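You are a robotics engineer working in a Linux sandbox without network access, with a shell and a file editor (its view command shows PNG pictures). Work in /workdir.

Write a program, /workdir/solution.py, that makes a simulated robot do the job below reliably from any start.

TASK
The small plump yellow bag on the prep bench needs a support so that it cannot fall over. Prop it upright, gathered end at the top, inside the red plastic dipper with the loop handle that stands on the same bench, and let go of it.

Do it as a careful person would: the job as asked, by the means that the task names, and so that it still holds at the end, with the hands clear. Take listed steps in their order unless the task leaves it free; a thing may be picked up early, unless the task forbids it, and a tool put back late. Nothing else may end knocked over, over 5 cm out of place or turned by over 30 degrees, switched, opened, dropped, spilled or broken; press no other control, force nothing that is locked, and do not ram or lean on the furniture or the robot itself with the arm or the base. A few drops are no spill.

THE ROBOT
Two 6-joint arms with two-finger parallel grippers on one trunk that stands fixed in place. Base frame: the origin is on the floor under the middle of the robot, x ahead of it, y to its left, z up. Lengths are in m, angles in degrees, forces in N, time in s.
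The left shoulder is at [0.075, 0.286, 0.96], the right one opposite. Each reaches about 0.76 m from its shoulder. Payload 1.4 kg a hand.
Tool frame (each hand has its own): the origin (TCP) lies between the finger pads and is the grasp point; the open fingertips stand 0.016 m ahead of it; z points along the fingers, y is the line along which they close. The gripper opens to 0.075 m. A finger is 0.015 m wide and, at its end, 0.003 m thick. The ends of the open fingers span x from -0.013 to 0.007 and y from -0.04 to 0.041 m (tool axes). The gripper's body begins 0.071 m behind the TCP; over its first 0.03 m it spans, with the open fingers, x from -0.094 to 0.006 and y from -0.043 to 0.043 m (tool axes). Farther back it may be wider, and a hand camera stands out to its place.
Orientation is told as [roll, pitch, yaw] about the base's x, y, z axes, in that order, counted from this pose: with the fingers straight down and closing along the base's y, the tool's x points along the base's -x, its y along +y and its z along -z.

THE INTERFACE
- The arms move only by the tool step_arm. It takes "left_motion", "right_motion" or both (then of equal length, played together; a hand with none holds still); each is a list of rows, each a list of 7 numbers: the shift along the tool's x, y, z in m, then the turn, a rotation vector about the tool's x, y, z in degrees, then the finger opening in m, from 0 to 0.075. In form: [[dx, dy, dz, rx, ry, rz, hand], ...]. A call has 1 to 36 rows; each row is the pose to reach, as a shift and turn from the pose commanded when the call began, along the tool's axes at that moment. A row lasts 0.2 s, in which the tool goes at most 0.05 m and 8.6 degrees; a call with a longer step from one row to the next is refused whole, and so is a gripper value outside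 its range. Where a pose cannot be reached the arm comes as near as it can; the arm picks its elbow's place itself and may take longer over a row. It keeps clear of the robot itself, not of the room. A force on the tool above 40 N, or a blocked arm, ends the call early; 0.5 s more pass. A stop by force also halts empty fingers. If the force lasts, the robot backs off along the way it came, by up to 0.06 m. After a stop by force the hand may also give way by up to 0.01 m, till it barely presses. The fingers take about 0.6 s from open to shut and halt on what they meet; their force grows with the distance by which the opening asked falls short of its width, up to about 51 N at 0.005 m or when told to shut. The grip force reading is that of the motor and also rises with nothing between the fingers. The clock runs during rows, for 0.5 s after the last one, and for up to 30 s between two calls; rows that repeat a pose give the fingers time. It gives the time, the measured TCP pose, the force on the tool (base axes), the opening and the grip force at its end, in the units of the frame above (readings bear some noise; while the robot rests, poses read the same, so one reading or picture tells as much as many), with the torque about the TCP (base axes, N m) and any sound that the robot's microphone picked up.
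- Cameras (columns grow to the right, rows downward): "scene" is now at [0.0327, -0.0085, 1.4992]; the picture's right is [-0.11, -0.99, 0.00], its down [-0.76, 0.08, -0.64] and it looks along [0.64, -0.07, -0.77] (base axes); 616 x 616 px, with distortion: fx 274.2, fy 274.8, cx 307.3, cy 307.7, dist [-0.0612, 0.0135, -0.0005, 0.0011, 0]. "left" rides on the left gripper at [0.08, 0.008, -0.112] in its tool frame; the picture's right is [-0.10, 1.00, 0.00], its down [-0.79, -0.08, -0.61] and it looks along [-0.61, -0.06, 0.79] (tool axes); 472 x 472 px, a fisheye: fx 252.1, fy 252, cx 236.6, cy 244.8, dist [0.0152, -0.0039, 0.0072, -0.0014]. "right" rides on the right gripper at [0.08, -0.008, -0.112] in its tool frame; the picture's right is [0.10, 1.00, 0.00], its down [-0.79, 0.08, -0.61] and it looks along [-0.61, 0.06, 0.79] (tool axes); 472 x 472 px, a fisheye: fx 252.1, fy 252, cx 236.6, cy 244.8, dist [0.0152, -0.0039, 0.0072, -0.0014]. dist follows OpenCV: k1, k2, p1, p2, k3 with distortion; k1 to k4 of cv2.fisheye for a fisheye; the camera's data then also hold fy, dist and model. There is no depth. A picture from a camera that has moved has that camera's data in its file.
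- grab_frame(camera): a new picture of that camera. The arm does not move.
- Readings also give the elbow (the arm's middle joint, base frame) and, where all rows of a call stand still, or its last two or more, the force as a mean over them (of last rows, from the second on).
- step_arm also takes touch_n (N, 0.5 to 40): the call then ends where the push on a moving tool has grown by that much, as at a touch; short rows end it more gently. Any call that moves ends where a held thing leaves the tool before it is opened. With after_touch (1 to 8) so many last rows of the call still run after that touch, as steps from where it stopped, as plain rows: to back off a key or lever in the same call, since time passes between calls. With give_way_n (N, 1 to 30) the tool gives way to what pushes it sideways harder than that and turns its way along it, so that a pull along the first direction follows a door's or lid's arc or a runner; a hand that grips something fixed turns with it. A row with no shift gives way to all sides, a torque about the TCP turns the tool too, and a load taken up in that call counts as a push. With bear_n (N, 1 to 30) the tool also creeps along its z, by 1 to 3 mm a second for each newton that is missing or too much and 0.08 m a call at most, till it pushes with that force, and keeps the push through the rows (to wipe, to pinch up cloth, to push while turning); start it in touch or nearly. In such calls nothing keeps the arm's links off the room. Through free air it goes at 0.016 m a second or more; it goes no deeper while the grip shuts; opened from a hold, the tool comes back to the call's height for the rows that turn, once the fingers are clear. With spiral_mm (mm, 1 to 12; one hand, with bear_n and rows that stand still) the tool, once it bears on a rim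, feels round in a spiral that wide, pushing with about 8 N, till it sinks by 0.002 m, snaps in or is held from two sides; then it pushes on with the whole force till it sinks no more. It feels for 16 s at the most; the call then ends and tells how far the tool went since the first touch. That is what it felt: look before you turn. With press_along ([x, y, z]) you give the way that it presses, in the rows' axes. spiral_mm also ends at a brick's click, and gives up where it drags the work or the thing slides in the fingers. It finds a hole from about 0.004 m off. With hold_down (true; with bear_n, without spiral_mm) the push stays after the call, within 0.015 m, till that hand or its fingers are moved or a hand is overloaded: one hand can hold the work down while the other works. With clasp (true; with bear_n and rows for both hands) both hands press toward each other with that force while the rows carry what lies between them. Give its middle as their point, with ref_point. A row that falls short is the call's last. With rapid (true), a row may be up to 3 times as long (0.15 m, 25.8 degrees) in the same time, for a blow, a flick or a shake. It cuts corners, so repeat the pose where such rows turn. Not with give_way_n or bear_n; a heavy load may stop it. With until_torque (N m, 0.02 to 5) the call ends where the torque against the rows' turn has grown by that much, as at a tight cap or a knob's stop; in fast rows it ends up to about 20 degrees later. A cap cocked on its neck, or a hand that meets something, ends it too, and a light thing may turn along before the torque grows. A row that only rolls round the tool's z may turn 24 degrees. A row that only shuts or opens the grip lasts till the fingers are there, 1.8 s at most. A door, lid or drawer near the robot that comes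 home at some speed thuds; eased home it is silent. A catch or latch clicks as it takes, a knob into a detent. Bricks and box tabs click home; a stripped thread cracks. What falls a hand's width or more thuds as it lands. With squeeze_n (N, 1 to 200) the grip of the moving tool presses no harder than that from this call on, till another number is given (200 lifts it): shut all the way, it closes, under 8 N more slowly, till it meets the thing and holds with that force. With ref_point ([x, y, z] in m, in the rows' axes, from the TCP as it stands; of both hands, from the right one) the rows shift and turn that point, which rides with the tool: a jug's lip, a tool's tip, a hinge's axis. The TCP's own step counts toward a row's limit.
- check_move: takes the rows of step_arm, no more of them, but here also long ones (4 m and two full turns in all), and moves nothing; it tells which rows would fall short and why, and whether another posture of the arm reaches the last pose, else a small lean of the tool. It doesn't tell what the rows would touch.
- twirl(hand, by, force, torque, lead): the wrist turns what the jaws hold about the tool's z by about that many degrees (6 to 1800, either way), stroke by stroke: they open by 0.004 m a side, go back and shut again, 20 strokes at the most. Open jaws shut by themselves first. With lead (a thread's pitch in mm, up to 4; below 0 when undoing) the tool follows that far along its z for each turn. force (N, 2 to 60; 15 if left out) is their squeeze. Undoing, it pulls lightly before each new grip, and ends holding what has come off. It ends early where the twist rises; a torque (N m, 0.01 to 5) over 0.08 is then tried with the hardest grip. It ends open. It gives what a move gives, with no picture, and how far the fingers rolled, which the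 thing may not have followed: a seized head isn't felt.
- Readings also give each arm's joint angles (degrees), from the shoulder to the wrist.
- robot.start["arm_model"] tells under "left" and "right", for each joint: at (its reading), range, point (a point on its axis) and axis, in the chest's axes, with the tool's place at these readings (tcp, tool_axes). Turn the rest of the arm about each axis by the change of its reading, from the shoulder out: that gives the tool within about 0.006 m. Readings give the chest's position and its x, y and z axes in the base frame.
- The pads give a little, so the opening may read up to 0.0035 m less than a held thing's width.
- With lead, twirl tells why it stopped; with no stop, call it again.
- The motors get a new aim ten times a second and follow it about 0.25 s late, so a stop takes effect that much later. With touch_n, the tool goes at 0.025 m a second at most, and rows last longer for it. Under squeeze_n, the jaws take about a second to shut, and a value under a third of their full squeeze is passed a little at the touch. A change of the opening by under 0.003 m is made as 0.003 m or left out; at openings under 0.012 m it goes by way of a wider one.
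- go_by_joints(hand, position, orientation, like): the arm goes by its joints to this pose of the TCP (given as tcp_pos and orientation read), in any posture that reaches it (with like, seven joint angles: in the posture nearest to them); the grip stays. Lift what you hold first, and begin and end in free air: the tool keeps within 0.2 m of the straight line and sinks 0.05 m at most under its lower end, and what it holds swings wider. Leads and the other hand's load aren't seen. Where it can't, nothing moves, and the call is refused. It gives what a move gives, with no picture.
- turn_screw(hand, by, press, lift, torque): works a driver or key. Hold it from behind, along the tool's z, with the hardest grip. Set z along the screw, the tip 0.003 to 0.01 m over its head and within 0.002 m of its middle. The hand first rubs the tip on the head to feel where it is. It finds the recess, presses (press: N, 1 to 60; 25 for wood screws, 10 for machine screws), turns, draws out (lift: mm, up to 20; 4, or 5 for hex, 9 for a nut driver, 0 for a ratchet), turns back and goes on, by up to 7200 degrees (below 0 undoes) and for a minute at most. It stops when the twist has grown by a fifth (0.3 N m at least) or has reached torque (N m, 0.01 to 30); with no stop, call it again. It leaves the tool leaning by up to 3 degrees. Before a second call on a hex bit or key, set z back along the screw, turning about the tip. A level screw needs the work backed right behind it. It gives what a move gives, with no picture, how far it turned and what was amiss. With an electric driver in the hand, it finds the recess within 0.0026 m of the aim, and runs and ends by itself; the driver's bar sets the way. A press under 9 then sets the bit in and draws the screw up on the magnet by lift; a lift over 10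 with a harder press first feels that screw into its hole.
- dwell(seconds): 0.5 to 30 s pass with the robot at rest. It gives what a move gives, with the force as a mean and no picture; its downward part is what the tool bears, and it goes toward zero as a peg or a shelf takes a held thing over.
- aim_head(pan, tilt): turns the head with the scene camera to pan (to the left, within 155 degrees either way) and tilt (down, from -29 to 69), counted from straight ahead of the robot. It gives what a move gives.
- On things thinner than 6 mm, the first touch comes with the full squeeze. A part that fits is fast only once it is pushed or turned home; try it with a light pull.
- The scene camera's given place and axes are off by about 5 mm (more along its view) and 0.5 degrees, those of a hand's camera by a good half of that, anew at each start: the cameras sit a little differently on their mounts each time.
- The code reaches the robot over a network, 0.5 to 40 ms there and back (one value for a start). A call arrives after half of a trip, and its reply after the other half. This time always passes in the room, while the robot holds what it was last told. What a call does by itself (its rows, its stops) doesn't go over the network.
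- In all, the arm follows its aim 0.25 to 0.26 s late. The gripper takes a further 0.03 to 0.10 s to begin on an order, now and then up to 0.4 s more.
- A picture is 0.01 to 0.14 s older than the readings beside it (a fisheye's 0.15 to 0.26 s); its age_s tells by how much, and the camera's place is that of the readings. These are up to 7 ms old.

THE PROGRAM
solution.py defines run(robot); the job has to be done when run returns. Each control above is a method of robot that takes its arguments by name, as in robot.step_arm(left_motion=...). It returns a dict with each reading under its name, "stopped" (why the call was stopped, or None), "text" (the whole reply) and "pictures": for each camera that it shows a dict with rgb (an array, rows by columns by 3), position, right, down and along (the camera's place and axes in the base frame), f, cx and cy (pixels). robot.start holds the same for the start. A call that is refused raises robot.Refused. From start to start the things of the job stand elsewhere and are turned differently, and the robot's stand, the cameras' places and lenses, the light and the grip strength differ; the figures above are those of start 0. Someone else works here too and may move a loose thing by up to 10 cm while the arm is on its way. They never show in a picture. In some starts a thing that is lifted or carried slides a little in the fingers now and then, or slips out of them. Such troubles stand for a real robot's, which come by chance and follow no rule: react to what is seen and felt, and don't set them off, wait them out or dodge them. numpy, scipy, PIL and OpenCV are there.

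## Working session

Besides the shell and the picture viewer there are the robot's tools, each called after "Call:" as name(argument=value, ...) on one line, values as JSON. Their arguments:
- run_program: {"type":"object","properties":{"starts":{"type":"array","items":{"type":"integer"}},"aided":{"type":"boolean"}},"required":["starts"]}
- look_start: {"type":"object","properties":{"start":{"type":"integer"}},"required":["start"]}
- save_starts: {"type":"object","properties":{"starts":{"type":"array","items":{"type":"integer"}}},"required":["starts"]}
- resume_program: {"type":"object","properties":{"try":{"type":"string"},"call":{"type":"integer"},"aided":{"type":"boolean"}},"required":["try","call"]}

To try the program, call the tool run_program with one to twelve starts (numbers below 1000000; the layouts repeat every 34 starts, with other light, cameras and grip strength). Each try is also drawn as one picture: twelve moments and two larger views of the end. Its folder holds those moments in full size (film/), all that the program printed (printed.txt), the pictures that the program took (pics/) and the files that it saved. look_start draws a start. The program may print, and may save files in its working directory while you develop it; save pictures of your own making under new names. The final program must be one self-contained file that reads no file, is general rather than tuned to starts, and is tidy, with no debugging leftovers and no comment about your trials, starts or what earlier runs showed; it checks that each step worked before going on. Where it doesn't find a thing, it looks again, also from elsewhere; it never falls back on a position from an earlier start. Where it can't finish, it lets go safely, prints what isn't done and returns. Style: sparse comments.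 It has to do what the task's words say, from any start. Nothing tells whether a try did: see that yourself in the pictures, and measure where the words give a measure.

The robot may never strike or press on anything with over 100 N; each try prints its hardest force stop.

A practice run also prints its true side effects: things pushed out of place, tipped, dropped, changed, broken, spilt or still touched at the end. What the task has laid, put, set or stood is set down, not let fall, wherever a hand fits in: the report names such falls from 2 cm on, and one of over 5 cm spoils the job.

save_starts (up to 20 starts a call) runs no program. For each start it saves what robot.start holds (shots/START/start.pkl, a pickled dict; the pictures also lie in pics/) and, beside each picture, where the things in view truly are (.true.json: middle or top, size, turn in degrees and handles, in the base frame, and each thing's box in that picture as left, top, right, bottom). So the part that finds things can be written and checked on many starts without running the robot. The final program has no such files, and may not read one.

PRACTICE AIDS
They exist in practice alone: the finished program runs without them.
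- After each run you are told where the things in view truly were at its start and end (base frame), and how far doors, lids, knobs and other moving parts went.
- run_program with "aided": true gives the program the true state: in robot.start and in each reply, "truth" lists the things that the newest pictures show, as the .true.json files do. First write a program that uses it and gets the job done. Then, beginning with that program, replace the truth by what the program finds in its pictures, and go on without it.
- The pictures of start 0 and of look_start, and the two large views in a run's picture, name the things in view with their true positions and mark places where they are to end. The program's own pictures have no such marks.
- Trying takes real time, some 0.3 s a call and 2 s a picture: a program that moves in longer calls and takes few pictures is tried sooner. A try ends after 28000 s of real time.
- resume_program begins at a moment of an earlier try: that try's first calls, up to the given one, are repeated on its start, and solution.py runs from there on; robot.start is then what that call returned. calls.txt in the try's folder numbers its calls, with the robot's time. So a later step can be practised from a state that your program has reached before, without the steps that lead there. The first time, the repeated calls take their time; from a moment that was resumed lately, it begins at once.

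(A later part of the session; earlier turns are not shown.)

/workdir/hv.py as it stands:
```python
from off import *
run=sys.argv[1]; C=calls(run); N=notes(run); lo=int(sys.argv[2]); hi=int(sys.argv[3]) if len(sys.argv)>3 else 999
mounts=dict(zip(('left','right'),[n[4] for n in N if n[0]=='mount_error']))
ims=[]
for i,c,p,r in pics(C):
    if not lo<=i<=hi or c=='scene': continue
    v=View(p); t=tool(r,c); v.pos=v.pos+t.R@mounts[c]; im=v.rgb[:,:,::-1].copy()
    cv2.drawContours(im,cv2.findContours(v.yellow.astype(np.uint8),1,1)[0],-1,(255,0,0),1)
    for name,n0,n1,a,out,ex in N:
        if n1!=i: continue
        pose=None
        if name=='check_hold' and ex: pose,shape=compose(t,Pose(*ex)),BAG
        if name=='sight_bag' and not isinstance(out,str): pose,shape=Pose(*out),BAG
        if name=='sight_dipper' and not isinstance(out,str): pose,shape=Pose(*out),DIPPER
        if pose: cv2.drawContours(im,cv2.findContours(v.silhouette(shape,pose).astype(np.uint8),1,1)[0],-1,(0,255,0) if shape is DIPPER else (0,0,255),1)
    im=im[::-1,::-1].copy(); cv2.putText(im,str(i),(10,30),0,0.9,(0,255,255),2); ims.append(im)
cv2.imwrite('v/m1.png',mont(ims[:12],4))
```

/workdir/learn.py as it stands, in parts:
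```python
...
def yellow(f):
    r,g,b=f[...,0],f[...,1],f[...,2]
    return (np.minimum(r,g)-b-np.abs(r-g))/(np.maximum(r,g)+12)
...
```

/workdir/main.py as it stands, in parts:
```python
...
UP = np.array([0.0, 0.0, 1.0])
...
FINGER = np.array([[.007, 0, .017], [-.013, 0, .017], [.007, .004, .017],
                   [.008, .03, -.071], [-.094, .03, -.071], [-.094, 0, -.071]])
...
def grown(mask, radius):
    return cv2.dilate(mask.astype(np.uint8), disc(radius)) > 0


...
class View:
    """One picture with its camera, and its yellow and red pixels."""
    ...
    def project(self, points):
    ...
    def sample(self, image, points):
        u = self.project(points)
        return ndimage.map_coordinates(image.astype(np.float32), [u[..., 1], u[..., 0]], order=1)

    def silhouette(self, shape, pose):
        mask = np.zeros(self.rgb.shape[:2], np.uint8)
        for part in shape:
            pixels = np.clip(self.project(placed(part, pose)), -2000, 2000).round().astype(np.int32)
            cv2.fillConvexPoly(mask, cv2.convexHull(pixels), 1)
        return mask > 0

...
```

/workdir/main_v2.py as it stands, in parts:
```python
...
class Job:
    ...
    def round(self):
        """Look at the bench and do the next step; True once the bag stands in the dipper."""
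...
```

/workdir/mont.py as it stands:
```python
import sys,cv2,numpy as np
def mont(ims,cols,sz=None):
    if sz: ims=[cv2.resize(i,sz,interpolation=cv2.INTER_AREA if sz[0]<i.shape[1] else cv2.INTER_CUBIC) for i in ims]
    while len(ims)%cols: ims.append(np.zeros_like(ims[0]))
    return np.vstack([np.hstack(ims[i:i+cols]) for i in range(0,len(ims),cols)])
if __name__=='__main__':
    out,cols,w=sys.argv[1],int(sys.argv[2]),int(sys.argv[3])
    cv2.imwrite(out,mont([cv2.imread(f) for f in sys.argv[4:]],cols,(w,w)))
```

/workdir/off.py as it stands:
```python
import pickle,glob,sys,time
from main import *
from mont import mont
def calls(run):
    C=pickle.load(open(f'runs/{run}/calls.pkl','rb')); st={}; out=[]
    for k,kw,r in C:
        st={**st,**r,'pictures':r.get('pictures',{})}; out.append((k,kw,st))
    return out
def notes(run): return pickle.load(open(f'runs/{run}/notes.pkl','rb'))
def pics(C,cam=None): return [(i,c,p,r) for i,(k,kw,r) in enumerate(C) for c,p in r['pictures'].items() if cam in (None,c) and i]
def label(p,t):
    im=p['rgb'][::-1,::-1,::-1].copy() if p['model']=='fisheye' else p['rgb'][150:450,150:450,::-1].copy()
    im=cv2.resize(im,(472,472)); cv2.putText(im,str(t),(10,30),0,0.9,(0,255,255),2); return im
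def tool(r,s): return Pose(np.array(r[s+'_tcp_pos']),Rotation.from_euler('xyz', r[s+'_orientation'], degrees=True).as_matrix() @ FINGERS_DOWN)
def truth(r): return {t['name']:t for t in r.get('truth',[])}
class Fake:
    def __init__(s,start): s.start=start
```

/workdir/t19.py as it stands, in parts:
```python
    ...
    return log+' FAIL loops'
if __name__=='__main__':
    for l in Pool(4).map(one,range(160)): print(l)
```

Call:
resume_program(try="040_start23", call=40, aided=true)

```text
start 23: the program ran to its end; ended at 50 s after 2 calls; force stops 0; side effects: mung bean packet is still touched; picture: runs/043_start23/film.png
truly, at the start (base frame, m): mung bean packet middle [0.516, -0.188, 0.857], turned 27.0 degrees; dipper top [0.602, 0.119, 0.804], turned -110.0 degrees; water dipper middle [0.594, 0.096, 0.845], turned -110.0 degrees
truly, at the end (base frame, m): mung bean packet middle [0.607, 0.116, 0.864], turned 28.0 degrees; dipper top [0.602, 0.119, 0.804], turned -110.0 degrees; water dipper middle [0.594, 0.096, 0.845], turned -110.0 degrees; soup spoon middle [0.789, 0.06, 0.806], turned 10.0 degrees; spoon drawer middle [0.653, -0.03, 0.689], slid to 0.0 (shut 0.0, open 0.315); chilli middle [0.8, 0.303, 0.834], turned -90.0 degrees; sauce dish middle [0.81, -0.05, 0.813], turned -90.0 degrees; chilli middle [0.827, 0.303, 0.834], turned -75.0 degrees; round chopping block middle [0.84, 0.3, 0.815], turned -90.0 degrees; chilli middle [0.855, 0.302, 0.834], turned -60.0 degrees; garlic clove middle [0.929, 0.096, 0.818], turned -120.0 degrees; garlic dish middle [0.94, 0.09, 0.814], turned -90.0 degrees; garlic clove middle [0.951, 0.096, 0.818], turned 120.0 degrees; measuring jug middle [0.83, 0.486, 0.86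], turned -90.0 degrees; chopstick drawer middle [0.653, 0.52, 0.689], slid to 0.0 (shut 0.0, open 0.315)
truly, parts that move: spoon drawer slides from 0 (shut) to 315 (open) mm: 0 at the start, 0 to 0 on the way, 0 at the end; chopstick drawer slides from 0 (shut) to 315 (open) mm: 0 at the start, 0 to 0 on the way, 0 at the end
t 49.9
right_tcp_pos [0.6088, 0.1213, 0.8902]
right_orientation [9.2, -62.2, 29.5]
right_opening 0.0522
right_wrist_force [-7.3, -4.9, -0.1]
right_grasp_force 16.2
stopped None
{'name': 'mung bean packet', 'centre': [0.607, 0.116, 0.864], 'size': [0.07, 0.06, 0.115], 'yaw': 28.0, 'tilt': 9, 'foot_top_z': [0.8, 0.928]}
{'name': 'dipper', 'top': [0.602, 0.119, 0.804], 'size': [0.075, 0.075], 'yaw': -110.0}
{'name': 'water dipper', 'centre': [0.594, 0.096, 0.845], 'size': [0.167, 0.12, 0.09], 'yaw': -110.0, 'tilt': 0, 'foot_top_z': [0.8, 0.89]}
```

Call:
resume_program(try="040_start23", call=42, aided=true)

```text
start 23: the program ran to its end; ended at 54 s after 2 calls; force stops 0; side effects: mung bean packet is still touched; picture: runs/044_start23/film.png
truly, at the start (base frame, m): mung bean packet middle [0.516, -0.188, 0.857], turned 27.0 degrees; dipper top [0.602, 0.119, 0.804], turned -110.0 degrees; water dipper middle [0.594, 0.096, 0.845], turned -110.0 degrees
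truly, at the end (base frame, m): mung bean packet middle [0.615, 0.113, 0.862], turned 27.0 degrees; dipper top [0.602, 0.119, 0.804], turned -109.0 degrees; water dipper middle [0.594, 0.096, 0.845], turned -109.0 degrees; soup spoon middle [0.789, 0.06, 0.806], turned 10.0 degrees; spoon drawer middle [0.653, -0.03, 0.689], slid to 0.0 (shut 0.0, open 0.315); sauce dish middle [0.81, -0.05, 0.813], turned -90.0 degrees; chilli middle [0.8, 0.303, 0.834], turned -90.0 degrees; chilli middle [0.827, 0.303, 0.834], turned -75.0 degrees; round chopping block middle [0.84, 0.3, 0.815], turned -90.0 degrees; chilli middle [0.855, 0.302, 0.834], turned -60.0 degrees; garlic clove middle [0.929, 0.096, 0.818], turned -120.0 degrees; garlic dish middle [0.94, 0.09, 0.814], turned -90.0 degrees; garlic clove middle [0.951, 0.096, 0.818], turned 120.0 degrees; juice glass middle [0.8, -0.285, 0.848], turned -90.0 degrees; measuring jug middle [0.83, 0.486, 0.86], turned -90.0 degrees
truly, parts that move: spoon drawer slides from 0 (shut) to 315 (open) mm: 0 at the start, 0 to 0 on the way, 0 at the end; chopstick drawer slides from 0 (shut) to 315 (open) mm: 0 at the start, 0 to 0 on the way, 0 at the end
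t 53.8
right_tcp_pos [0.6132, 0.1127, 0.8944]
right_orientation [8.7, -62.2, 29.6]
right_opening 0.0655
right_wrist_force [2.7, 2.6, -1.4]
right_grasp_force 0.5
stopped None
{'name': 'mung bean packet', 'centre': [0.615, 0.113, 0.862], 'size': [0.07, 0.06, 0.115], 'yaw': 27.0, 'tilt': 0, 'foot_top_z': [0.804, 0.919]}
{'name': 'dipper', 'top': [0.602, 0.119, 0.804], 'size': [0.075, 0.075], 'yaw': -109.0}
{'name': 'water dipper', 'centre': [0.594, 0.096, 0.845], 'size': [0.167, 0.12, 0.09], 'yaw': -109.0, 'tilt': 0, 'foot_top_z': [0.8, 0.89]}
```

Call:
resume_program(try="040_start23", call=44, aided=true)

```text
start 23: the program ran to its end; ended at 56 s after 2 calls; force stops 0; side effects: mung bean packet is still touched; picture: runs/045_start23/film.png
truly, at the start (base frame, m): mung bean packet middle [0.516, -0.188, 0.857], turned 27.0 degrees; dipper top [0.602, 0.119, 0.804], turned -110.0 degrees; water dipper middle [0.594, 0.096, 0.845], turned -110.0 degrees
truly, at the end (base frame, m): mung bean packet middle [0.618, 0.111, 0.862], turned 25.0 degrees; dipper top [0.602, 0.119, 0.804], turned -109.0 degrees; water dipper middle [0.594, 0.096, 0.845], turned -109.0 degrees; soup spoon middle [0.789, 0.06, 0.806], turned 10.0 degrees; spoon drawer middle [0.653, -0.03, 0.689], slid to 0.0 (shut 0.0, open 0.315); sauce dish middle [0.81, -0.05, 0.813], turned -90.0 degrees; chilli middle [0.8, 0.303, 0.834], turned -90.0 degrees; chilli middle [0.827, 0.303, 0.834], turned -75.0 degrees; round chopping block middle [0.84, 0.3, 0.815], turned -90.0 degrees; chilli middle [0.855, 0.302, 0.834], turned -60.0 degrees; garlic clove middle [0.929, 0.096, 0.818], turned -120.0 degrees; garlic dish middle [0.94, 0.09, 0.814], turned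 -90.0 degrees; garlic clove middle [0.951, 0.096, 0.818], turned 120.0 degrees; juice glass middle [0.8, -0.285, 0.848], turned -90.0 degrees; measuring jug middle [0.83, 0.486, 0.86], turned -90.0 degrees
truly, parts that move: spoon drawer slides from 0 (shut) to 315 (open) mm: 0 at the start, 0 to 0 on the way, 0 at the end; chopstick drawer slides from 0 (shut) to 315 (open) mm: 0 at the start, 0 to 0 on the way, 0 at the end
t 56.3
right_tcp_pos [0.6095, 0.1151, 0.901]
right_orientation [9.1, -62.3, 29.8]
right_opening 0.075
right_wrist_force [6.5, 4.9, -0.8]
right_grasp_force 0.1
stopped None
{'name': 'mung bean packet', 'centre': [0.618, 0.111, 0.862], 'size': [0.07, 0.06, 0.115], 'yaw': 25.0, 'tilt': 0, 'foot_top_z': [0.804, 0.919]}
{'name': 'dipper', 'top': [0.602, 0.119, 0.804], 'size': [0.075, 0.075], 'yaw': -109.0}
{'name': 'water dipper', 'centre': [0.594, 0.096, 0.845], 'size': [0.167, 0.12, 0.09], 'yaw': -109.0, 'tilt': 0, 'foot_top_z': [0.8, 0.89]}
```

Call:
resume_program(try="040_start23", call=45, aided=true)

```text
start 23: the program ran to its end; ended at 59 s after 2 calls; force stops 0; side effects: mung bean packet is still touched; picture: runs/046_start23/film.png
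truly, at the start (base frame, m): mung bean packet middle [0.516, -0.188, 0.857], turned 27.0 degrees; dipper top [0.602, 0.119, 0.804], turned -110.0 degrees; water dipper middle [0.594, 0.096, 0.845], turned -110.0 degrees
truly, at the end (base frame, m): mung bean packet middle [0.597, 0.081, 0.866], turned 19.0 degrees; water dipper middle [0.596, 0.076, 0.845], turned -111.0 degrees; soup spoon middle [0.789, 0.06, 0.806], turned 10.0 degrees; spoon drawer middle [0.653, -0.03, 0.689], slid to 0.0 (shut 0.0, open 0.315); sauce dish middle [0.81, -0.05, 0.813], turned -90.0 degrees; chilli middle [0.8, 0.303, 0.834], turned -90.0 degrees; chilli middle [0.827, 0.303, 0.834], turned -75.0 degrees; round chopping block middle [0.84, 0.3, 0.815], turned -90.0 degrees; chilli middle [0.855, 0.302, 0.834], turned -60.0 degrees; garlic clove middle [0.929, 0.096, 0.818], turned -120.0 degrees; garlic dish middle [0.94, 0.09, 0.814], turned -90.0 degrees; garlic clove middle [0.951, 0.096, 0.818], turned 120.0 degrees; juice glass middle [0.8, -0.285, 0.848], turned -90.0 degrees
truly, parts that move: spoon drawer slides from 0 (shut) to 315 (open) mm: 0 at the start, 0 to 0 on the way, 0 at the end; chopstick drawer slides from 0 (shut) to 315 (open) mm: 0 at the start, 0 to 0 on the way, 0 at the end
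t 58.5
right_tcp_pos [0.5735, 0.0867, 0.9135]
right_orientation [9.1, -59.5, 30.1]
right_opening 0.075
right_wrist_force [5.8, 5.3, -1.8]
right_grasp_force 0.1
stopped None
{'name': 'mung bean packet', 'centre': [0.597, 0.081, 0.866], 'size': [0.07, 0.06, 0.115], 'yaw': 19.0, 'tilt': 20, 'foot_top_z': [0.796, 0.935]}
{'name': 'water dipper', 'centre': [0.596, 0.076, 0.845], 'size': [0.167, 0.12, 0.09], 'yaw': -111.0, 'tilt': 0, 'foot_top_z': [0.8, 0.89]}
```

Call:
resume_program(try="040_start23", call=46, aided=true)

```text
start 23: the program ran to its end; ended at 60 s after 2 calls; force stops 0; side effects: none; picture: runs/047_start23/film.png
truly, at the start (base frame, m): mung bean packet middle [0.516, -0.188, 0.857], turned 27.0 degrees; dipper top [0.602, 0.119, 0.804], turned -110.0 degrees; water dipper middle [0.594, 0.096, 0.845], turned -110.0 degrees
truly, at the end (base frame, m): mung bean packet middle [0.615, 0.078, 0.861], turned 9.0 degrees; dipper top [0.605, 0.097, 0.804], turned -111.0 degrees; water dipper middle [0.597, 0.075, 0.845], turned -111.0 degrees; soup spoon middle [0.789, 0.06, 0.806], turned 10.0 degrees; spoon drawer middle [0.653, -0.03, 0.689], slid to 0.0 (shut 0.0, open 0.315); sauce dish middle [0.81, -0.05, 0.813], turned -90.0 degrees; chilli middle [0.8, 0.303, 0.834], turned -90.0 degrees; chilli middle [0.827, 0.303, 0.834], turned -75.0 degrees; round chopping block middle [0.84, 0.3, 0.815], turned -90.0 degrees
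truly, parts that move: spoon drawer slides from 0 (shut) to 315 (open) mm: 0 at the start, 0 to 0 on the way, 0 at the end
t 60.2
right_tcp_pos [0.5292, 0.0482, 1.0191]
right_orientation [9.8, -63.4, 29.0]
right_opening 0.075
right_wrist_force [3.6, 3.8, 1.1]
right_grasp_force 0.1
stopped None
{'name': 'mung bean packet', 'centre': [0.615, 0.078, 0.861], 'size': [0.07, 0.06, 0.115], 'yaw': 9.0, 'tilt': 0, 'foot_top_z': [0.804, 0.919]}
{'name': 'dipper', 'top': [0.605, 0.097, 0.804], 'size': [0.075, 0.075], 'yaw': -111.0}
{'name': 'water dipper', 'centre': [0.597, 0.075, 0.845], 'size': [0.167, 0.12, 0.09], 'yaw': -111.0, 'tilt': 0, 'foot_top_z': [0.8, 0.89]}
```

```bash
cd /workdir && ls runs/04[3-7]_start23/pics && python3 - <<'E'
import cv2, numpy as np, glob
a=[];b=[]
for n in (43,44,45,46):
    d=f'runs/0{n}_start23/pics/'
    s=sorted(glob.glob(d+'*scene.png'))[-1]; r=sorted(glob.glob(d+'*right.png'))[-1]
    im=cv2.imread(s)[220:360,220:360]; a.append(cv2.resize(im,(472,472),interpolation=cv2.INTER_CUBIC))
    im=cv2.imread(r)[::-1,::-1][60:330,100:370]; im=np.clip((im/255.)**0.6*255,0,255).astype(np.uint8); b.append(cv2.resize(im,(472,472),interpolation=cv2.INTER_CUBIC))
cv2.imwrite('v/s23b.png',np.vstack([np.hstack(a),np.hstack(b)]))
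E
```

```text
runs/043_start23/pics:
049_scene.json
049_scene.png
050_right.json
050_right.png

runs/044_start23/pics:
053_scene.json
053_scene.png
054_right.json
054_right.png

runs/045_start23/pics:
055_scene.json
055_scene.png
056_right.json
056_right.png

runs/046_start23/pics:
057_scene.json
057_scene.png
058_right.json
058_right.png

runs/047_start23/pics:
059_scene.json
059_scene.png
060_right.json
060_right.png
```

View /workdir/v/s23b.png

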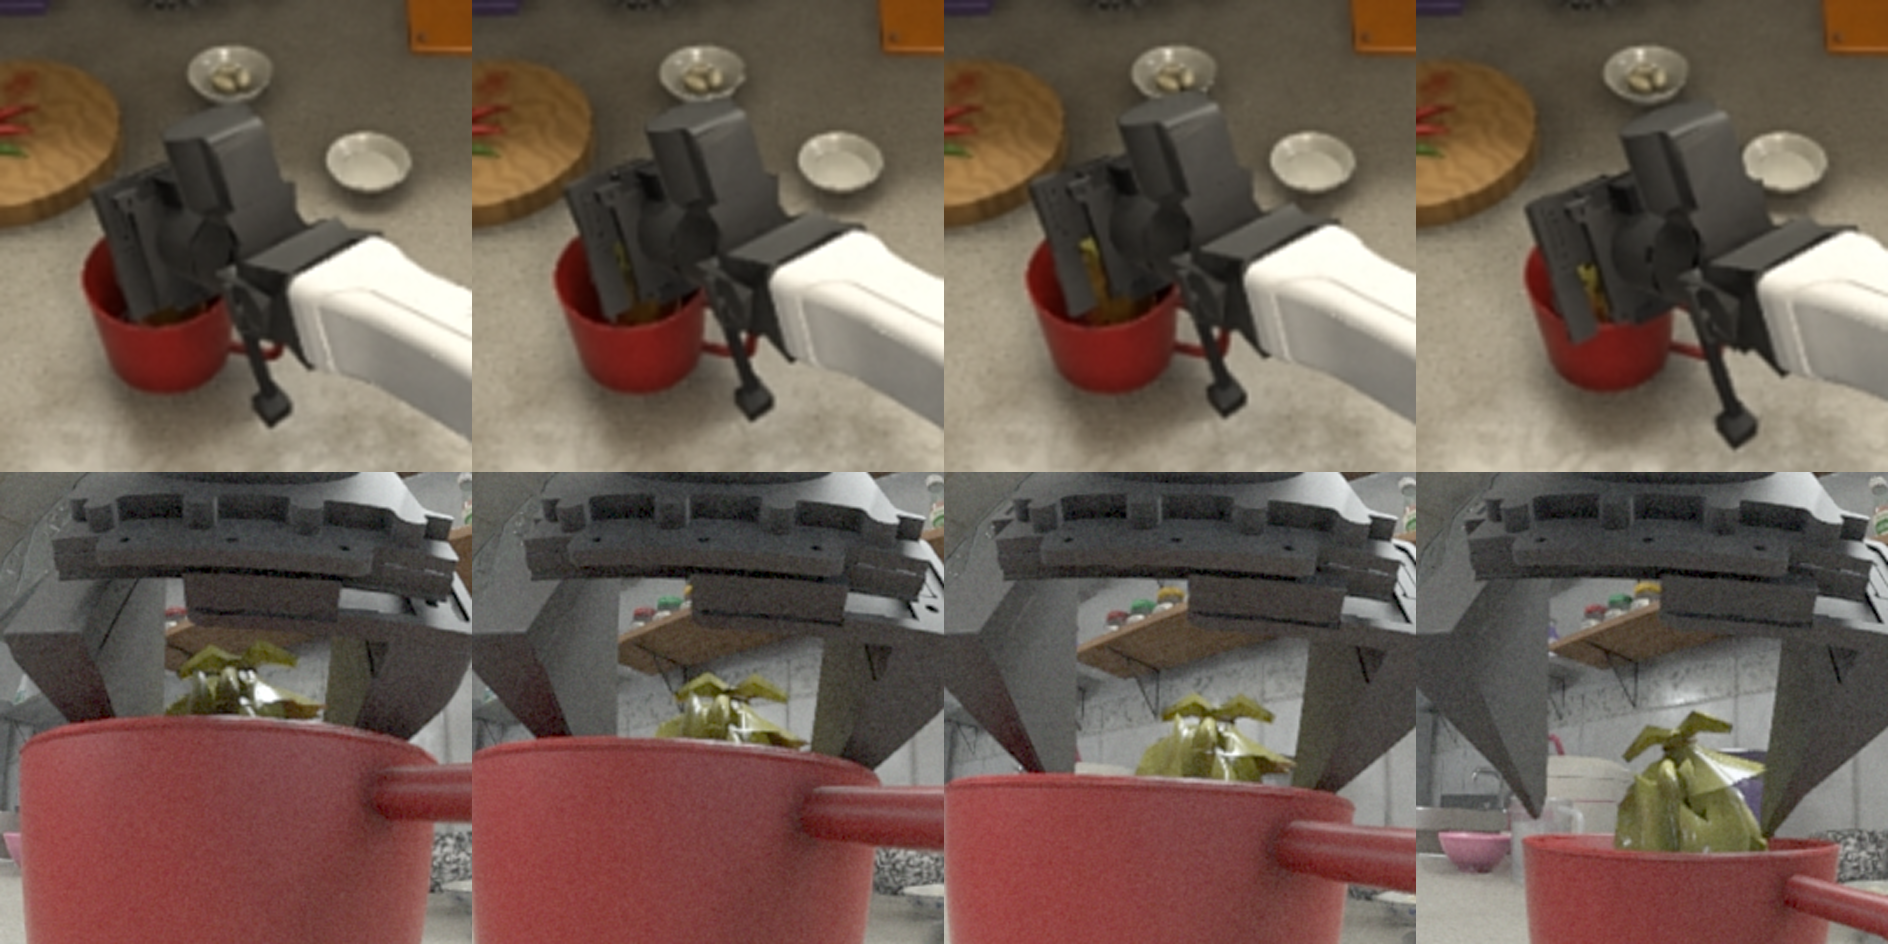

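```bash
cd /workdir && cp main.py main_v3.py && cat ed.py res.py hook.py; for s in 23 20 30; do echo == $s; python3 show.py 042_start$s 36 200 | grep -v find_ | cut -c1-150; done
```

```text
s=open('main.py').read()
def rep(a,b,new):
    global s
    i=s.index(a); j=s.index(b,i)
    s=s[:i]+new+s[j:]
def sub(a,b):
    global s
    assert s.count(a)==1,(s.count(a),a)
    s=s.replace(a,b)
def save(): open('main.py','w').write(s)

import pickle as _p
_init = Job.__init__
def _init2(self, robot):
    if 'arm_model' not in robot.start:
        robot.start.update(arm_model=_p.loads(%r))
    _init(self, robot)
Job.__init__ = _init2

_run1 = run
def run(robot):
    seed = int(abs(robot.start['left_tcp_pos'][1] * 1e4) + abs(robot.start['right_tcp_pos'][0] * 1e4))
    rng = np.random.default_rng(seed); mode = MODES[seed % len(MODES)]
    d = level(rng.uniform(0, 360)) * rng.uniform(0.04, 0.1); print('hook', mode, d.round(3))
    once = set()
    def fresh(k): return k not in once and not once.add(k)
    survey, study, fd, ud, fb = Job.survey, Job.study, Job.follow_dipper, Job.update_dipper, Job.follow_bag
    def survey2(self):
        view, bags = survey(self); self.blind = False
        if mode == 'A' and fresh(0): bags = [moved(b, d) for b in bags]
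        return view, bags
    def study2(self, *a):
        bag, by = study(self, *a)
        if mode == 'B' and fresh(0): return moved(bag, d), {k: v + d for k, v in by.items()}
        return bag, by
    def ud2(self):
        if mode == 'C' and any(a.held for a in self.arms) and fresh(0):
            self.dipper = moved(self.dipper, d); return False
        return ud(self)
    def fd2(self, view, guess, slack):
        if mode == 'E' and slack == 0.025 and fresh(0): guess = moved(guess, 0.4 * d + 0.02 * unit(d))
        if mode == 'F' and slack > 0.05 and (fresh(0) or fresh(1)): raise Trouble('test')
        try: return fd(self, view, guess, slack)
        except Trouble as e: print('  follow_dipper', e); raise
    Job.survey, Job.study, Job.follow_dipper, Job.update_dipper = survey2, study2, fd2, ud2
    if mode == 'D':
        f0 = find_dipper
        globals()['find_dipper'] = lambda view: f0(view) if view.fisheye else None
    _run1(robot)
MODES = 'ABCDEF'
== 23
36 sight_dipper [602 114 892] yaw -110 tilt 2.7>-65 | ([0.602, 0.119, 0.804], -110.0)
39 t47 move r [608 119 895] h38 l65 err [ 1.  2. -4.] 1d Fz -2.6 op 0.0525 
42 t48 move r [608 119 887] h38 l65 err [0. 1. 4.] 1d Fz -1.3 op 0.0525 
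45 t50 move r [608 119 887] h38 l65 err [-1. -0.  3.] 0d Fz -1.9 op 0.0525 
48 t51 move r [608 119 886] h38 l65 err [ 0. -0.  4.] 1d Fz -0.8 op 0.0525 
51 t52 move r [608 119 886] h38 l65 err [1. 0. 4.] 0d Fz -0.3 op 0.0525 
52 touch_down None ([0.607, 0.117, 0.865], 30.0, 10)
58 t57 move r [611 113 899] h38 l65 err [ 2. -0. -3.] 1d Fz -0.4 op 0.0655 
64 t61 move r [580  87 923] h38 l66 err [ 3. -0.  4.] 1d Fz -0.7 op 0.075 
64 let_go None 
64 next_step False 
67 t63 move r [ 534   46 1000] h38 l67 err [ 0. -1.  3.] 1d Fz 0.3 op 0.075 
70 t68 move r [ 330 -430 1040] h0 l10 err [-0. -1.  2.] 0d Fz -3.2 op 0.075 
71 bag_inside (0.89, '[641 131 854] yaw -167 tilt 8.0>157') | ([0.618, 0.12, 0.861], 35.0, 0)
72 t72 move l [500 155 965] h-18 l52 err [0. 3. 1.] 0d Fz 1.0 op 0.075 
73 sight_dipper [599 113 888] yaw -110 tilt 0.1>175 | ([0.602, 0.117, 0.804], -108.0)
73 bag_inside (0.94, '[614 118 853] yaw 23 tilt 2.5>146') | ([0.618, 0.12, 0.861], 35.0, 0)
73 inspect 2.403471224574622 
73 next_step True 
74 t73 move l [ 448  175 1009] h-18 l52 err [ 0. -2.  3.] 1d Fz 1.6 op 0.075 
75 t76 move l [ 330  430 1040] h0 l10 err [ 0. -0. -1.] 1d Fz -3.0 op 0.075 
== 20
36 t47 move r [557  64 894] h37 l46 err [0. 2. 2.] 1d Fz -0.4 op 0.0529 
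37 sight_dipper [550  62 888] yaw 80 tilt 2.2>44 | None
40 t48 move r [555  66 892] h37 l46 err [-2. -2. -2.] 0d Fz -1.7 op 0.0529 
43 t49 move r [555  66 886] h37 l46 err [1. 1. 8.] 1d Fz -1.9 op 0.0529 
46 t50 move r [555  66 890] h37 l46 err [1. 0. 2.] 0d Fz -1.6 op 0.0529 
49 t52 move r [555  66 888] h37 l46 err [-0.  1.  1.] 0d Fz 0.2 op 0.0529 
52 t53 move r [555  66 884] h37 l46 err [ 0. -2. -4.] 0d Fz -0.5 op 0.0529 
55 t54 move r [555  66 876] h37 l46 err [0. 0. 4.] 0d Fz -0.8 op 0.0529 
58 t55 move r [555  66 876] h37 l46 err [2. 1. 4.] 1d Fz 0.5 op 0.0529 
61 t56 move r [555  66 876] h37 l46 err [2. 2. 4.] 1d Fz 0.2 op 0.0529 
64 t57 move r [555  66 876] h37 l46 err [3. 0. 4.] 1d Fz 2.0 op 0.0529 
65 touch_down None ([0.551, 0.066, 0.863], 11.0, 4)
71 t61 move r [559  62 890] h37 l47 err [-1.  0. -9.] 1d Fz -2.4 op 0.0659 
74 t62 move r [559  62 890] h37 l47 err [ 1. -1.  3.] 0d Fz -1.5 op 0.0659 
80 t66 move r [536  40 933] h37 l47 err [ 0. -0.  0.] 0d Fz -0.7 op 0.0748 
80 let_go None 
80 next_step False 
83 t68 move r [ 497    7 1000] h37 l47 err [-0. -1.  1.] 0d Fz -0.6 op 0.0748 
86 t72 move r [ 330 -430 1040] h0 l10 err [ 3. -1.  1.] 1d Fz -3.1 op 0.0748 
87 bag_inside (0.88, '[582  59 853] yaw -171 tilt 7.5>167') | ([0.553, 0.062, 0.861], 10.0, 0)
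88 t76 move l [458 102 965] h-26 l52 err [-0.  0. -1.] 0d Fz 1.8 op 0.0751 
89 sight_dipper [544  60 873] yaw 80 tilt 6.4>35 | ([0.546, 0.06, 0.804], 81.0)
89 bag_inside (0.88, '[547  61 839] yaw 0 tilt 7.3>6') | ([0.553, 0.062, 0.861], 10.0, 0)
89 inspect 3.447225429821695 
89 next_step True 
90 t78 move l [ 409  127 1007] h-26 l52 err [ 2. -2.  2.] 1d Fz 0.8 op 0.0751 
91 t81 move l [ 330  430 1040] h0 l10 err [-3.  0.  0.] 1d Fz -2.8 op 0.0751 
== 30
36 t44 move r [529 158 905] h42 l55 err [0. 1. 2.] 0d Fz -1.8 op 0.0534 
37 sight_dipper [523 149 897] yaw 110 tilt 1.7>-19 | None
40 t46 move r [531 157 902] h42 l55 err [-1.  1.  1.] 1d Fz -0.4 op 0.0534 
43 t47 move r [531 157 899] h42 l55 err [-2. -1. -3.] 0d Fz -0.1 op 0.0534 
46 t48 move r [531 157 892] h42 l55 err [ 0. -0.  1.] 0d Fz -2.7 op 0.0534 
49 t49 move r [531 157 889] h42 l55 err [1. 2. 4.] 0d Fz 0.5 op 0.0534 
52 t50 move r [531 157 889] h42 l55 err [2. 2. 3.] 1d Fz 1.5 op 0.0533 
55 t52 move r [531 157 888] h42 l55 err [2. 2. 4.] 1d Fz -0.2 op 0.0533 
58 t53 move r [531 157 888] h42 l55 err [2. 2. 4.] 1d Fz 0.2 op 0.0533 
59 touch_down None ([0.532, 0.153, 0.862], 59.0, 0)
65 t56 move r [527 161 902] h42 l56 err [ 0. -4. -2.] 1d Fz -2.8 op 0.0663 
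71 t60 move r [500 133 935] h41 l55 err [0. 1. 0.] 1d Fz -0.3 op 0.075 
71 let_go None 
71 next_step False 
74 t61 move r [ 458   94 1000] h42 l56 err [-1.  0.  4.] 0d Fz 0.4 op 0.075 
77 t66 move r [ 330 -430 1040] h0 l10 err [-2.  1. -2.] 0d Fz -1.1 op 0.075 
78 bag_inside (0.88, '[560 161 849] yaw -176 tilt 7.3>155') | ([0.532, 0.152, 0.861], 59.0, 0)
79 t70 move l [434 178 965] h-18 l52 err [-1. -1.  1.] 0d Fz 2.2 op 0.075 
80 sight_dipper [525 145 871] yaw 110 tilt 3.3>-25 | ([0.526, 0.143, 0.804], 112.0)
80 bag_inside (0.95, '[529 155 836] yaw 47 tilt 2.9>-40') | ([0.532, 0.152, 0.861], 59.0, 0)
80 inspect 0.9146355769258621 
80 next_step True 
81 t72 move l [ 381  194 1009] h-18 l52 err [ 1. -0.  1.] 1d Fz -1.9 op 0.075 
82 t75 move l [ 330  430 1040] h0 l10 err [-2. -1. -2.] 0d Fz -3.0 op 0.075 
```

```bash
cd /workdir && python3 show.py 042_start23 0 37 | cut -c1-190; python3 hv.py 042_start23 19 64
```

```text
1 t4 move l [ 330  430 1040] h0 l10 err [-0. -2. -2.] 1d Fz -2.1 op 0.075 
2 mount_error [ 6.   1.8 -4.2]
3 t6 move r [ 330 -430 1040] h0 l10 err [-2.  0. -0.] 1d Fz -2.4 op 0.075 
4 mount_error [-2.4 -0.9 -3. ]
5 find_dipper [593 125 892] yaw -110 tilt 0.0>0 | ([0.602, 0.119, 0.804], -110.0)
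5 find_bag ['[ 509 -186  852] yaw 25 tilt 0.0>-13', '[ 534 -196  827] yaw 70 tilt 90.0>-20'] | ([0.516, -0.188, 0.857], 27.0, 0)
6 t10 move r [ 412 -210  965] h14 l52 err [ 4. -1. -2.] 1d Fz 2.1 op 0.075 
8 t12 move r [ 437 -255  965] h44 l52 err [-2.  0.  0.] 1d Fz -1.5 op 0.075 
9 best_turn (48.51, '[ 509 -186  852] yaw -135 tilt 0.0>0') | ([0.516, -0.188, 0.857], 27.0, 0)
9 best_turn (288.11, '[ 534 -196  827] yaw 94 tilt 90.0>4') | ([0.516, -0.188, 0.857], 27.0, 0)
9 sight_bag [ 516 -187  855] yaw -132 tilt 1.7>-42 | ([0.516, -0.188, 0.857], 27.0, 0)
10 find_dipper [593 125 893] yaw -110 tilt 0.0>0 | None
11 t17 move r [ 437 -241  956] h34 l60 err [ 2. -2.  2.] 0d Fz 0.5 op 0.075 
12 find_dipper [593 125 892] yaw -110 tilt 0.0>0 | None
13 sight_bag [ 516 -184  853] yaw -132 tilt 1.2>-46 | ([0.516, -0.188, 0.857], 27.0, 0)
14 t20 move r [ 463 -221  922] h34 l60 err [-2. -1. -3.] 0d Fz 0.6 op 0.075 
15 sight_bag [ 519 -182  850] yaw -127 tilt 1.5>-57 | ([0.516, -0.188, 0.857], 27.0, 0)
16 t21 move r [ 487 -206  903] h34 l60 err [ 2. -1. -0.] 0d Fz 0.4 op 0.075 
17 sight_bag [ 519 -183  849] yaw -131 tilt 2.1>-55 | ([0.516, -0.188, 0.857], 27.0, 0)
18 t23 move r [ 506 -193  890] h34 l60 err [0. 1. 3.] 0d Fz 0.6 op 0.075 
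19 sight_bag [ 519 -184  848] yaw -132 tilt 1.5>-56 | ([0.516, -0.188, 0.857], 27.0, 0)
20 t25 move r [ 519 -184  880] h34 l60 err [-1.  2. -3.] 0d Fz 2.2 op 0.075 
21 sight_bag [ 521 -181  846] yaw -132 tilt 1.0>125 | ([0.516, -0.188, 0.857], 27.0, 0)
23 check_hold  (array([25.,  2., 10.]), '[ 516 -183  852] yaw -134 tilt 5.8>66') | ([0.515, -0.187, 0.858], 27.0, 2)
24 t30 move r [ 521 -183  909] h34 l60 err [-1.  2. -2.] 0d Fz -5.1 op 0.0535 
25 check_hold  (array([25.,  2., 10.]), '[ 515 -181  881] yaw -134 tilt 6.0>62') | ([0.514, -0.185, 0.886], 28.0, 2)
26 t33 move r [ 520 -181  986] h34 l60 err [-0. -2.  1.] 0d Fz -4.7 op 0.053 
27 check_hold  (array([24., -0.,  9.]), '[ 516 -186  961] yaw -135 tilt 7.2>79') | ([0.515, -0.186, 0.964], 27.0, 5)
28 find_dipper [593 125 892] yaw -110 tilt 0.0>0 | ([0.602, 0.119, 0.804], -110.0)
29 t38 move r [577 112 985] h38 l60 err [-3.  0.  8.] 1d Fz -3.6 op 0.0525 
30 sight_dipper [602 123 894] yaw -110 tilt 1.8>-18 | ([0.602, 0.119, 0.804], -110.0)
30 check_hold  (array([22., -2., 10.]), '[574 110 970] yaw -132 tilt 10.4>104') | ([0.573, 0.107, 0.969], 31.0, 10)
31 t40 move r [611 126 987] h38 l64 err [-1.  1.  0.] 1d Fz -2.7 op 0.0525 
32 sight_dipper [604 118 894] yaw -110 tilt 1.5>-66 | ([0.602, 0.119, 0.804], -110.0)
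32 check_hold  (array([22., -2., 10.]), '[610 127 964] yaw -131 tilt 6.3>120') | ([0.607, 0.127, 0.962], 31.0, 10)
33 t44 move r [610 122 931] h38 l65 err [ 1. -1. -9.] 1d Fz -0.9 op 0.0525 
34 sight_dipper [605 118 888] yaw -110 tilt 2.5>-49 | ([0.602, 0.119, 0.804], -110.0)
35 t46 move r [611 123 889] h38 l65 err [0. 1. 9.] 1d Fz 0.2 op 0.0525 
36 sight_dipper [602 114 892] yaw -110 tilt 2.7>-65 | ([0.602, 0.119, 0.804], -110.0)
```

View /workdir/v/m1.png

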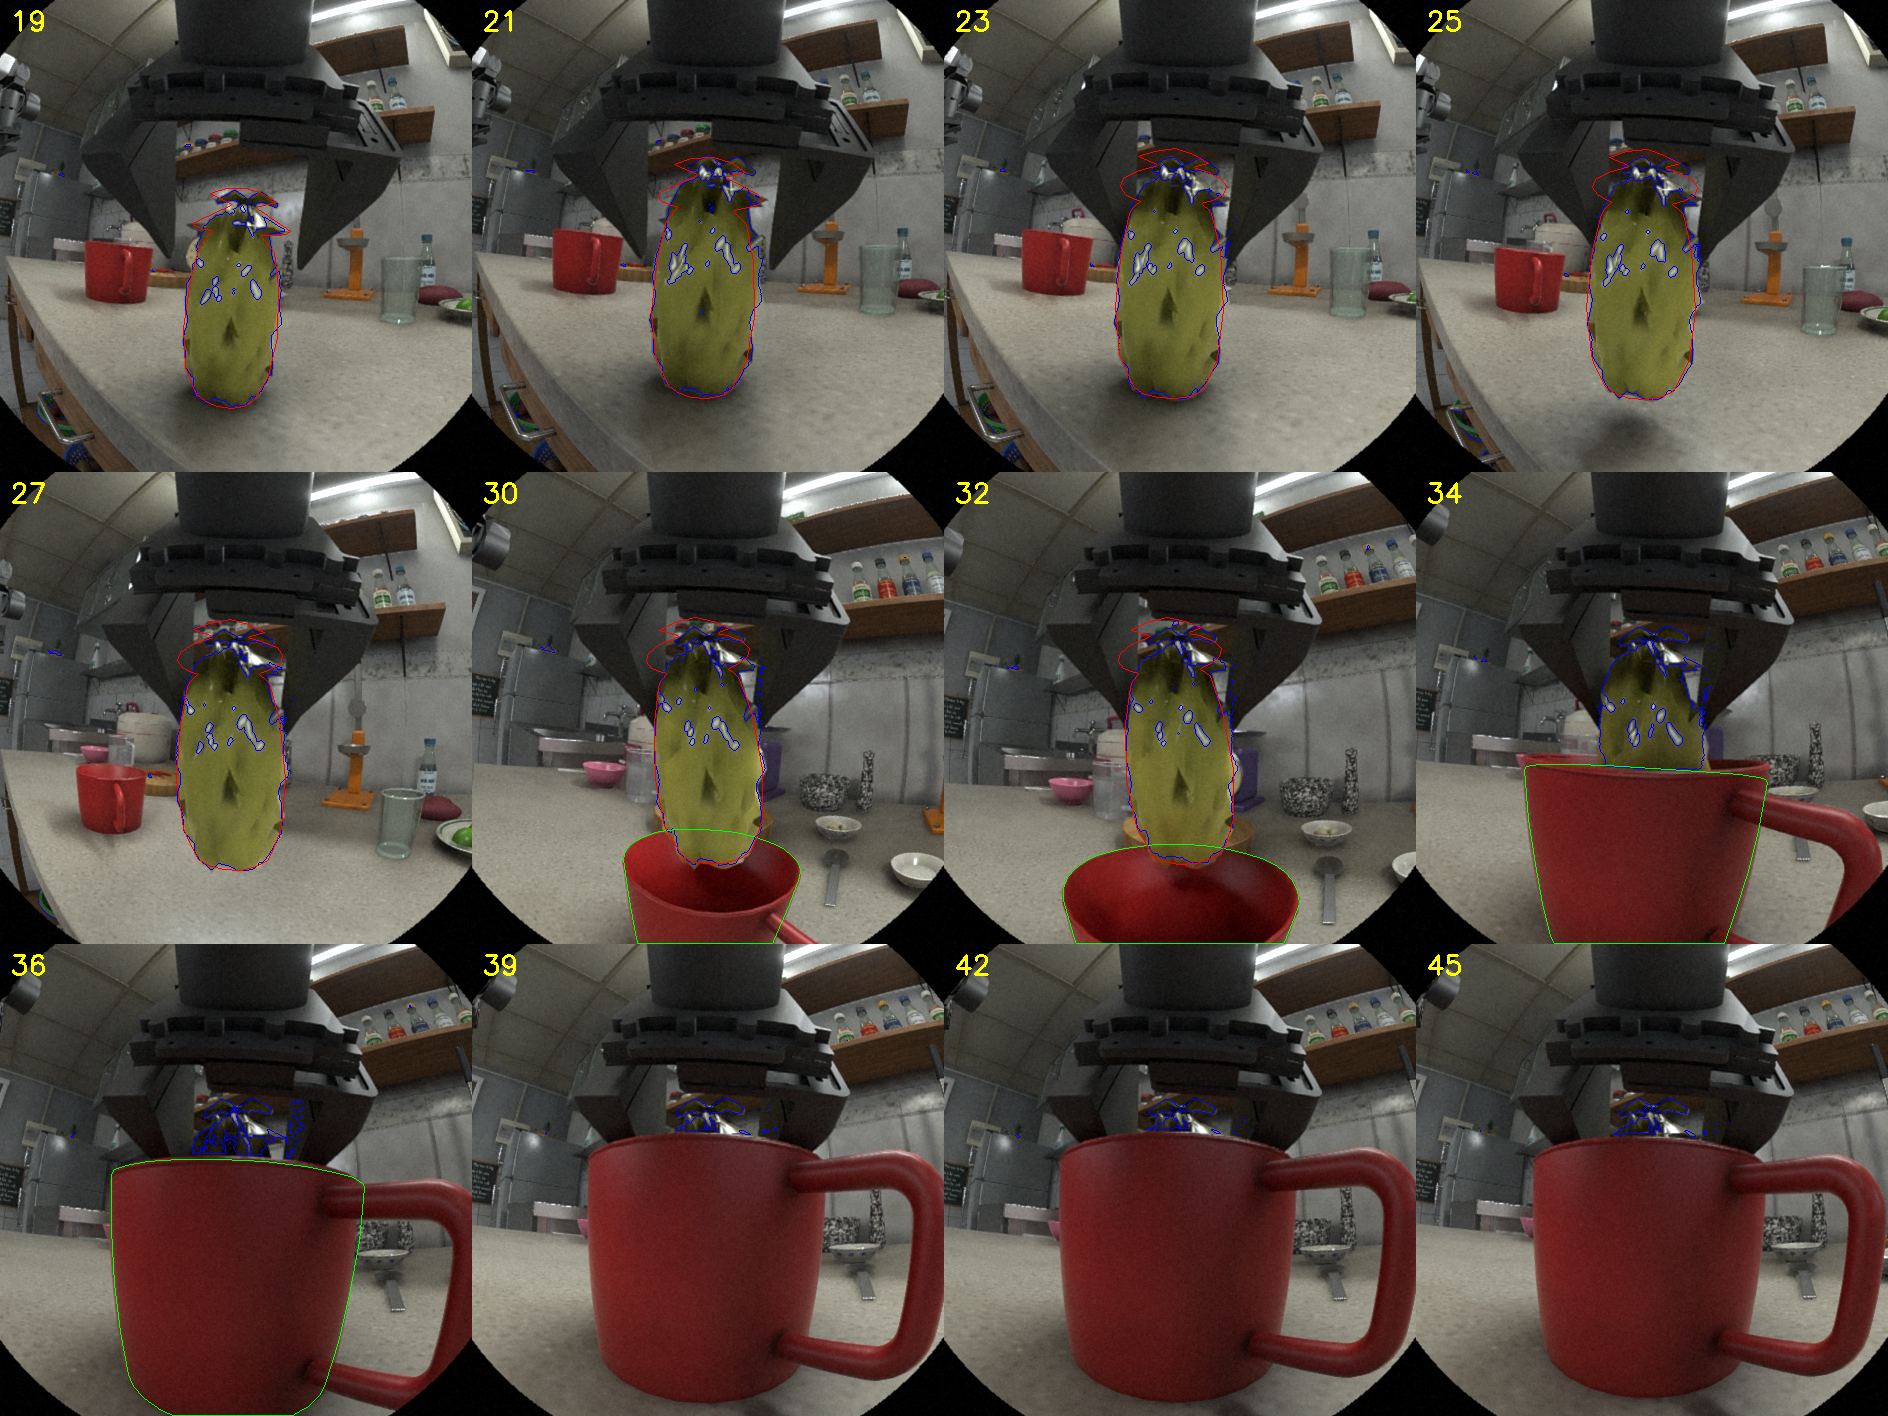

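```bash
cd /workdir && cat > t20.py <<'E'
from off import *
def grid(tool, across):
    return tool.pos + across[:, None, None] * tool.R[:, 1] + np.arange(-0.012, 0.04, 0.001)[:, None] * UP
def off_middle(view, tool):
    across = np.linspace(-0.037, 0.037, 75)
    g = grid(tool, across)
    m = view.sample(view.yellow & ~view.hidden, g) > 0.5
    covered = across[m.sum(1) > 1]
    return covered
def prep(p, r, c, mount):
    view = View(p); t = tool(r, c); view.pos = view.pos + t.R @ mount
    view.hidden[int(view.c[1] + 0.27 * view.f[1]):] = True
    view.hidden |= grown(view.rgb.max(2) < 6, 4)
    fingers = [(FINGER + [0, r[c + '_opening'] / 2, 0]) * [1, side, 1] for side in (-1, 1)]
    view.hidden |= grown(view.silhouette(fingers, t), 4)
    return view, t
def draw(view, t, txt):
    cov = off_middle(view, t)
    im = np.clip((view.rgb[:, :, ::-1] / 255.) ** 0.6 * 255, 0, 255).astype(np.uint8).copy()
    cv2.drawContours(im, cv2.findContours(view.yellow.astype(np.uint8), 1, 1)[0], -1, (255, 0, 0), 1)
    cv2.drawContours(im, cv2.findContours(view.hidden.astype(np.uint8), 1, 1)[0], -1, (255, 0, 255), 1)
    if len(cov):
        for line in view.project(grid(t, cov[[0, -1]])): cv2.polylines(im, [line.round().astype(np.int32)], False, (0, 255, 0))
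    im = cv2.resize(im[::-1, ::-1][80:330, 110:360], (472, 472))
    cv2.putText(im, f'{txt} {(cov[[0,-1]]*1000).round() if len(cov) else None}', (10, 30), 0, 0.7, (0, 255, 255), 2)
    return im
if __name__ == '__main__':
    ims = []
    for run in sys.argv[1:]:
        C = calls(run); N = notes(run)
        mounts = dict(zip(('left', 'right'), [n[4] for n in N if n[0] == 'mount_error']))
        for name, n0, n1, a, out, ex in N:
            if name != 'let_go': continue
            P = [(i, c, p, r) for i, c, p, r in pics(C) if n0 < i <= n1 and c != 'scene']
            for i, c, p, r in P[-4:]:
                ims.append(draw(*prep(p, r, c, mounts[c]), f'{run[-2:]} {i}'))
    cv2.imwrite('v/m1.png', mont(ims[:16], 4))
E
python3 t20.py 042_start23 042_start20 042_start30
```

```text
(no output)
```

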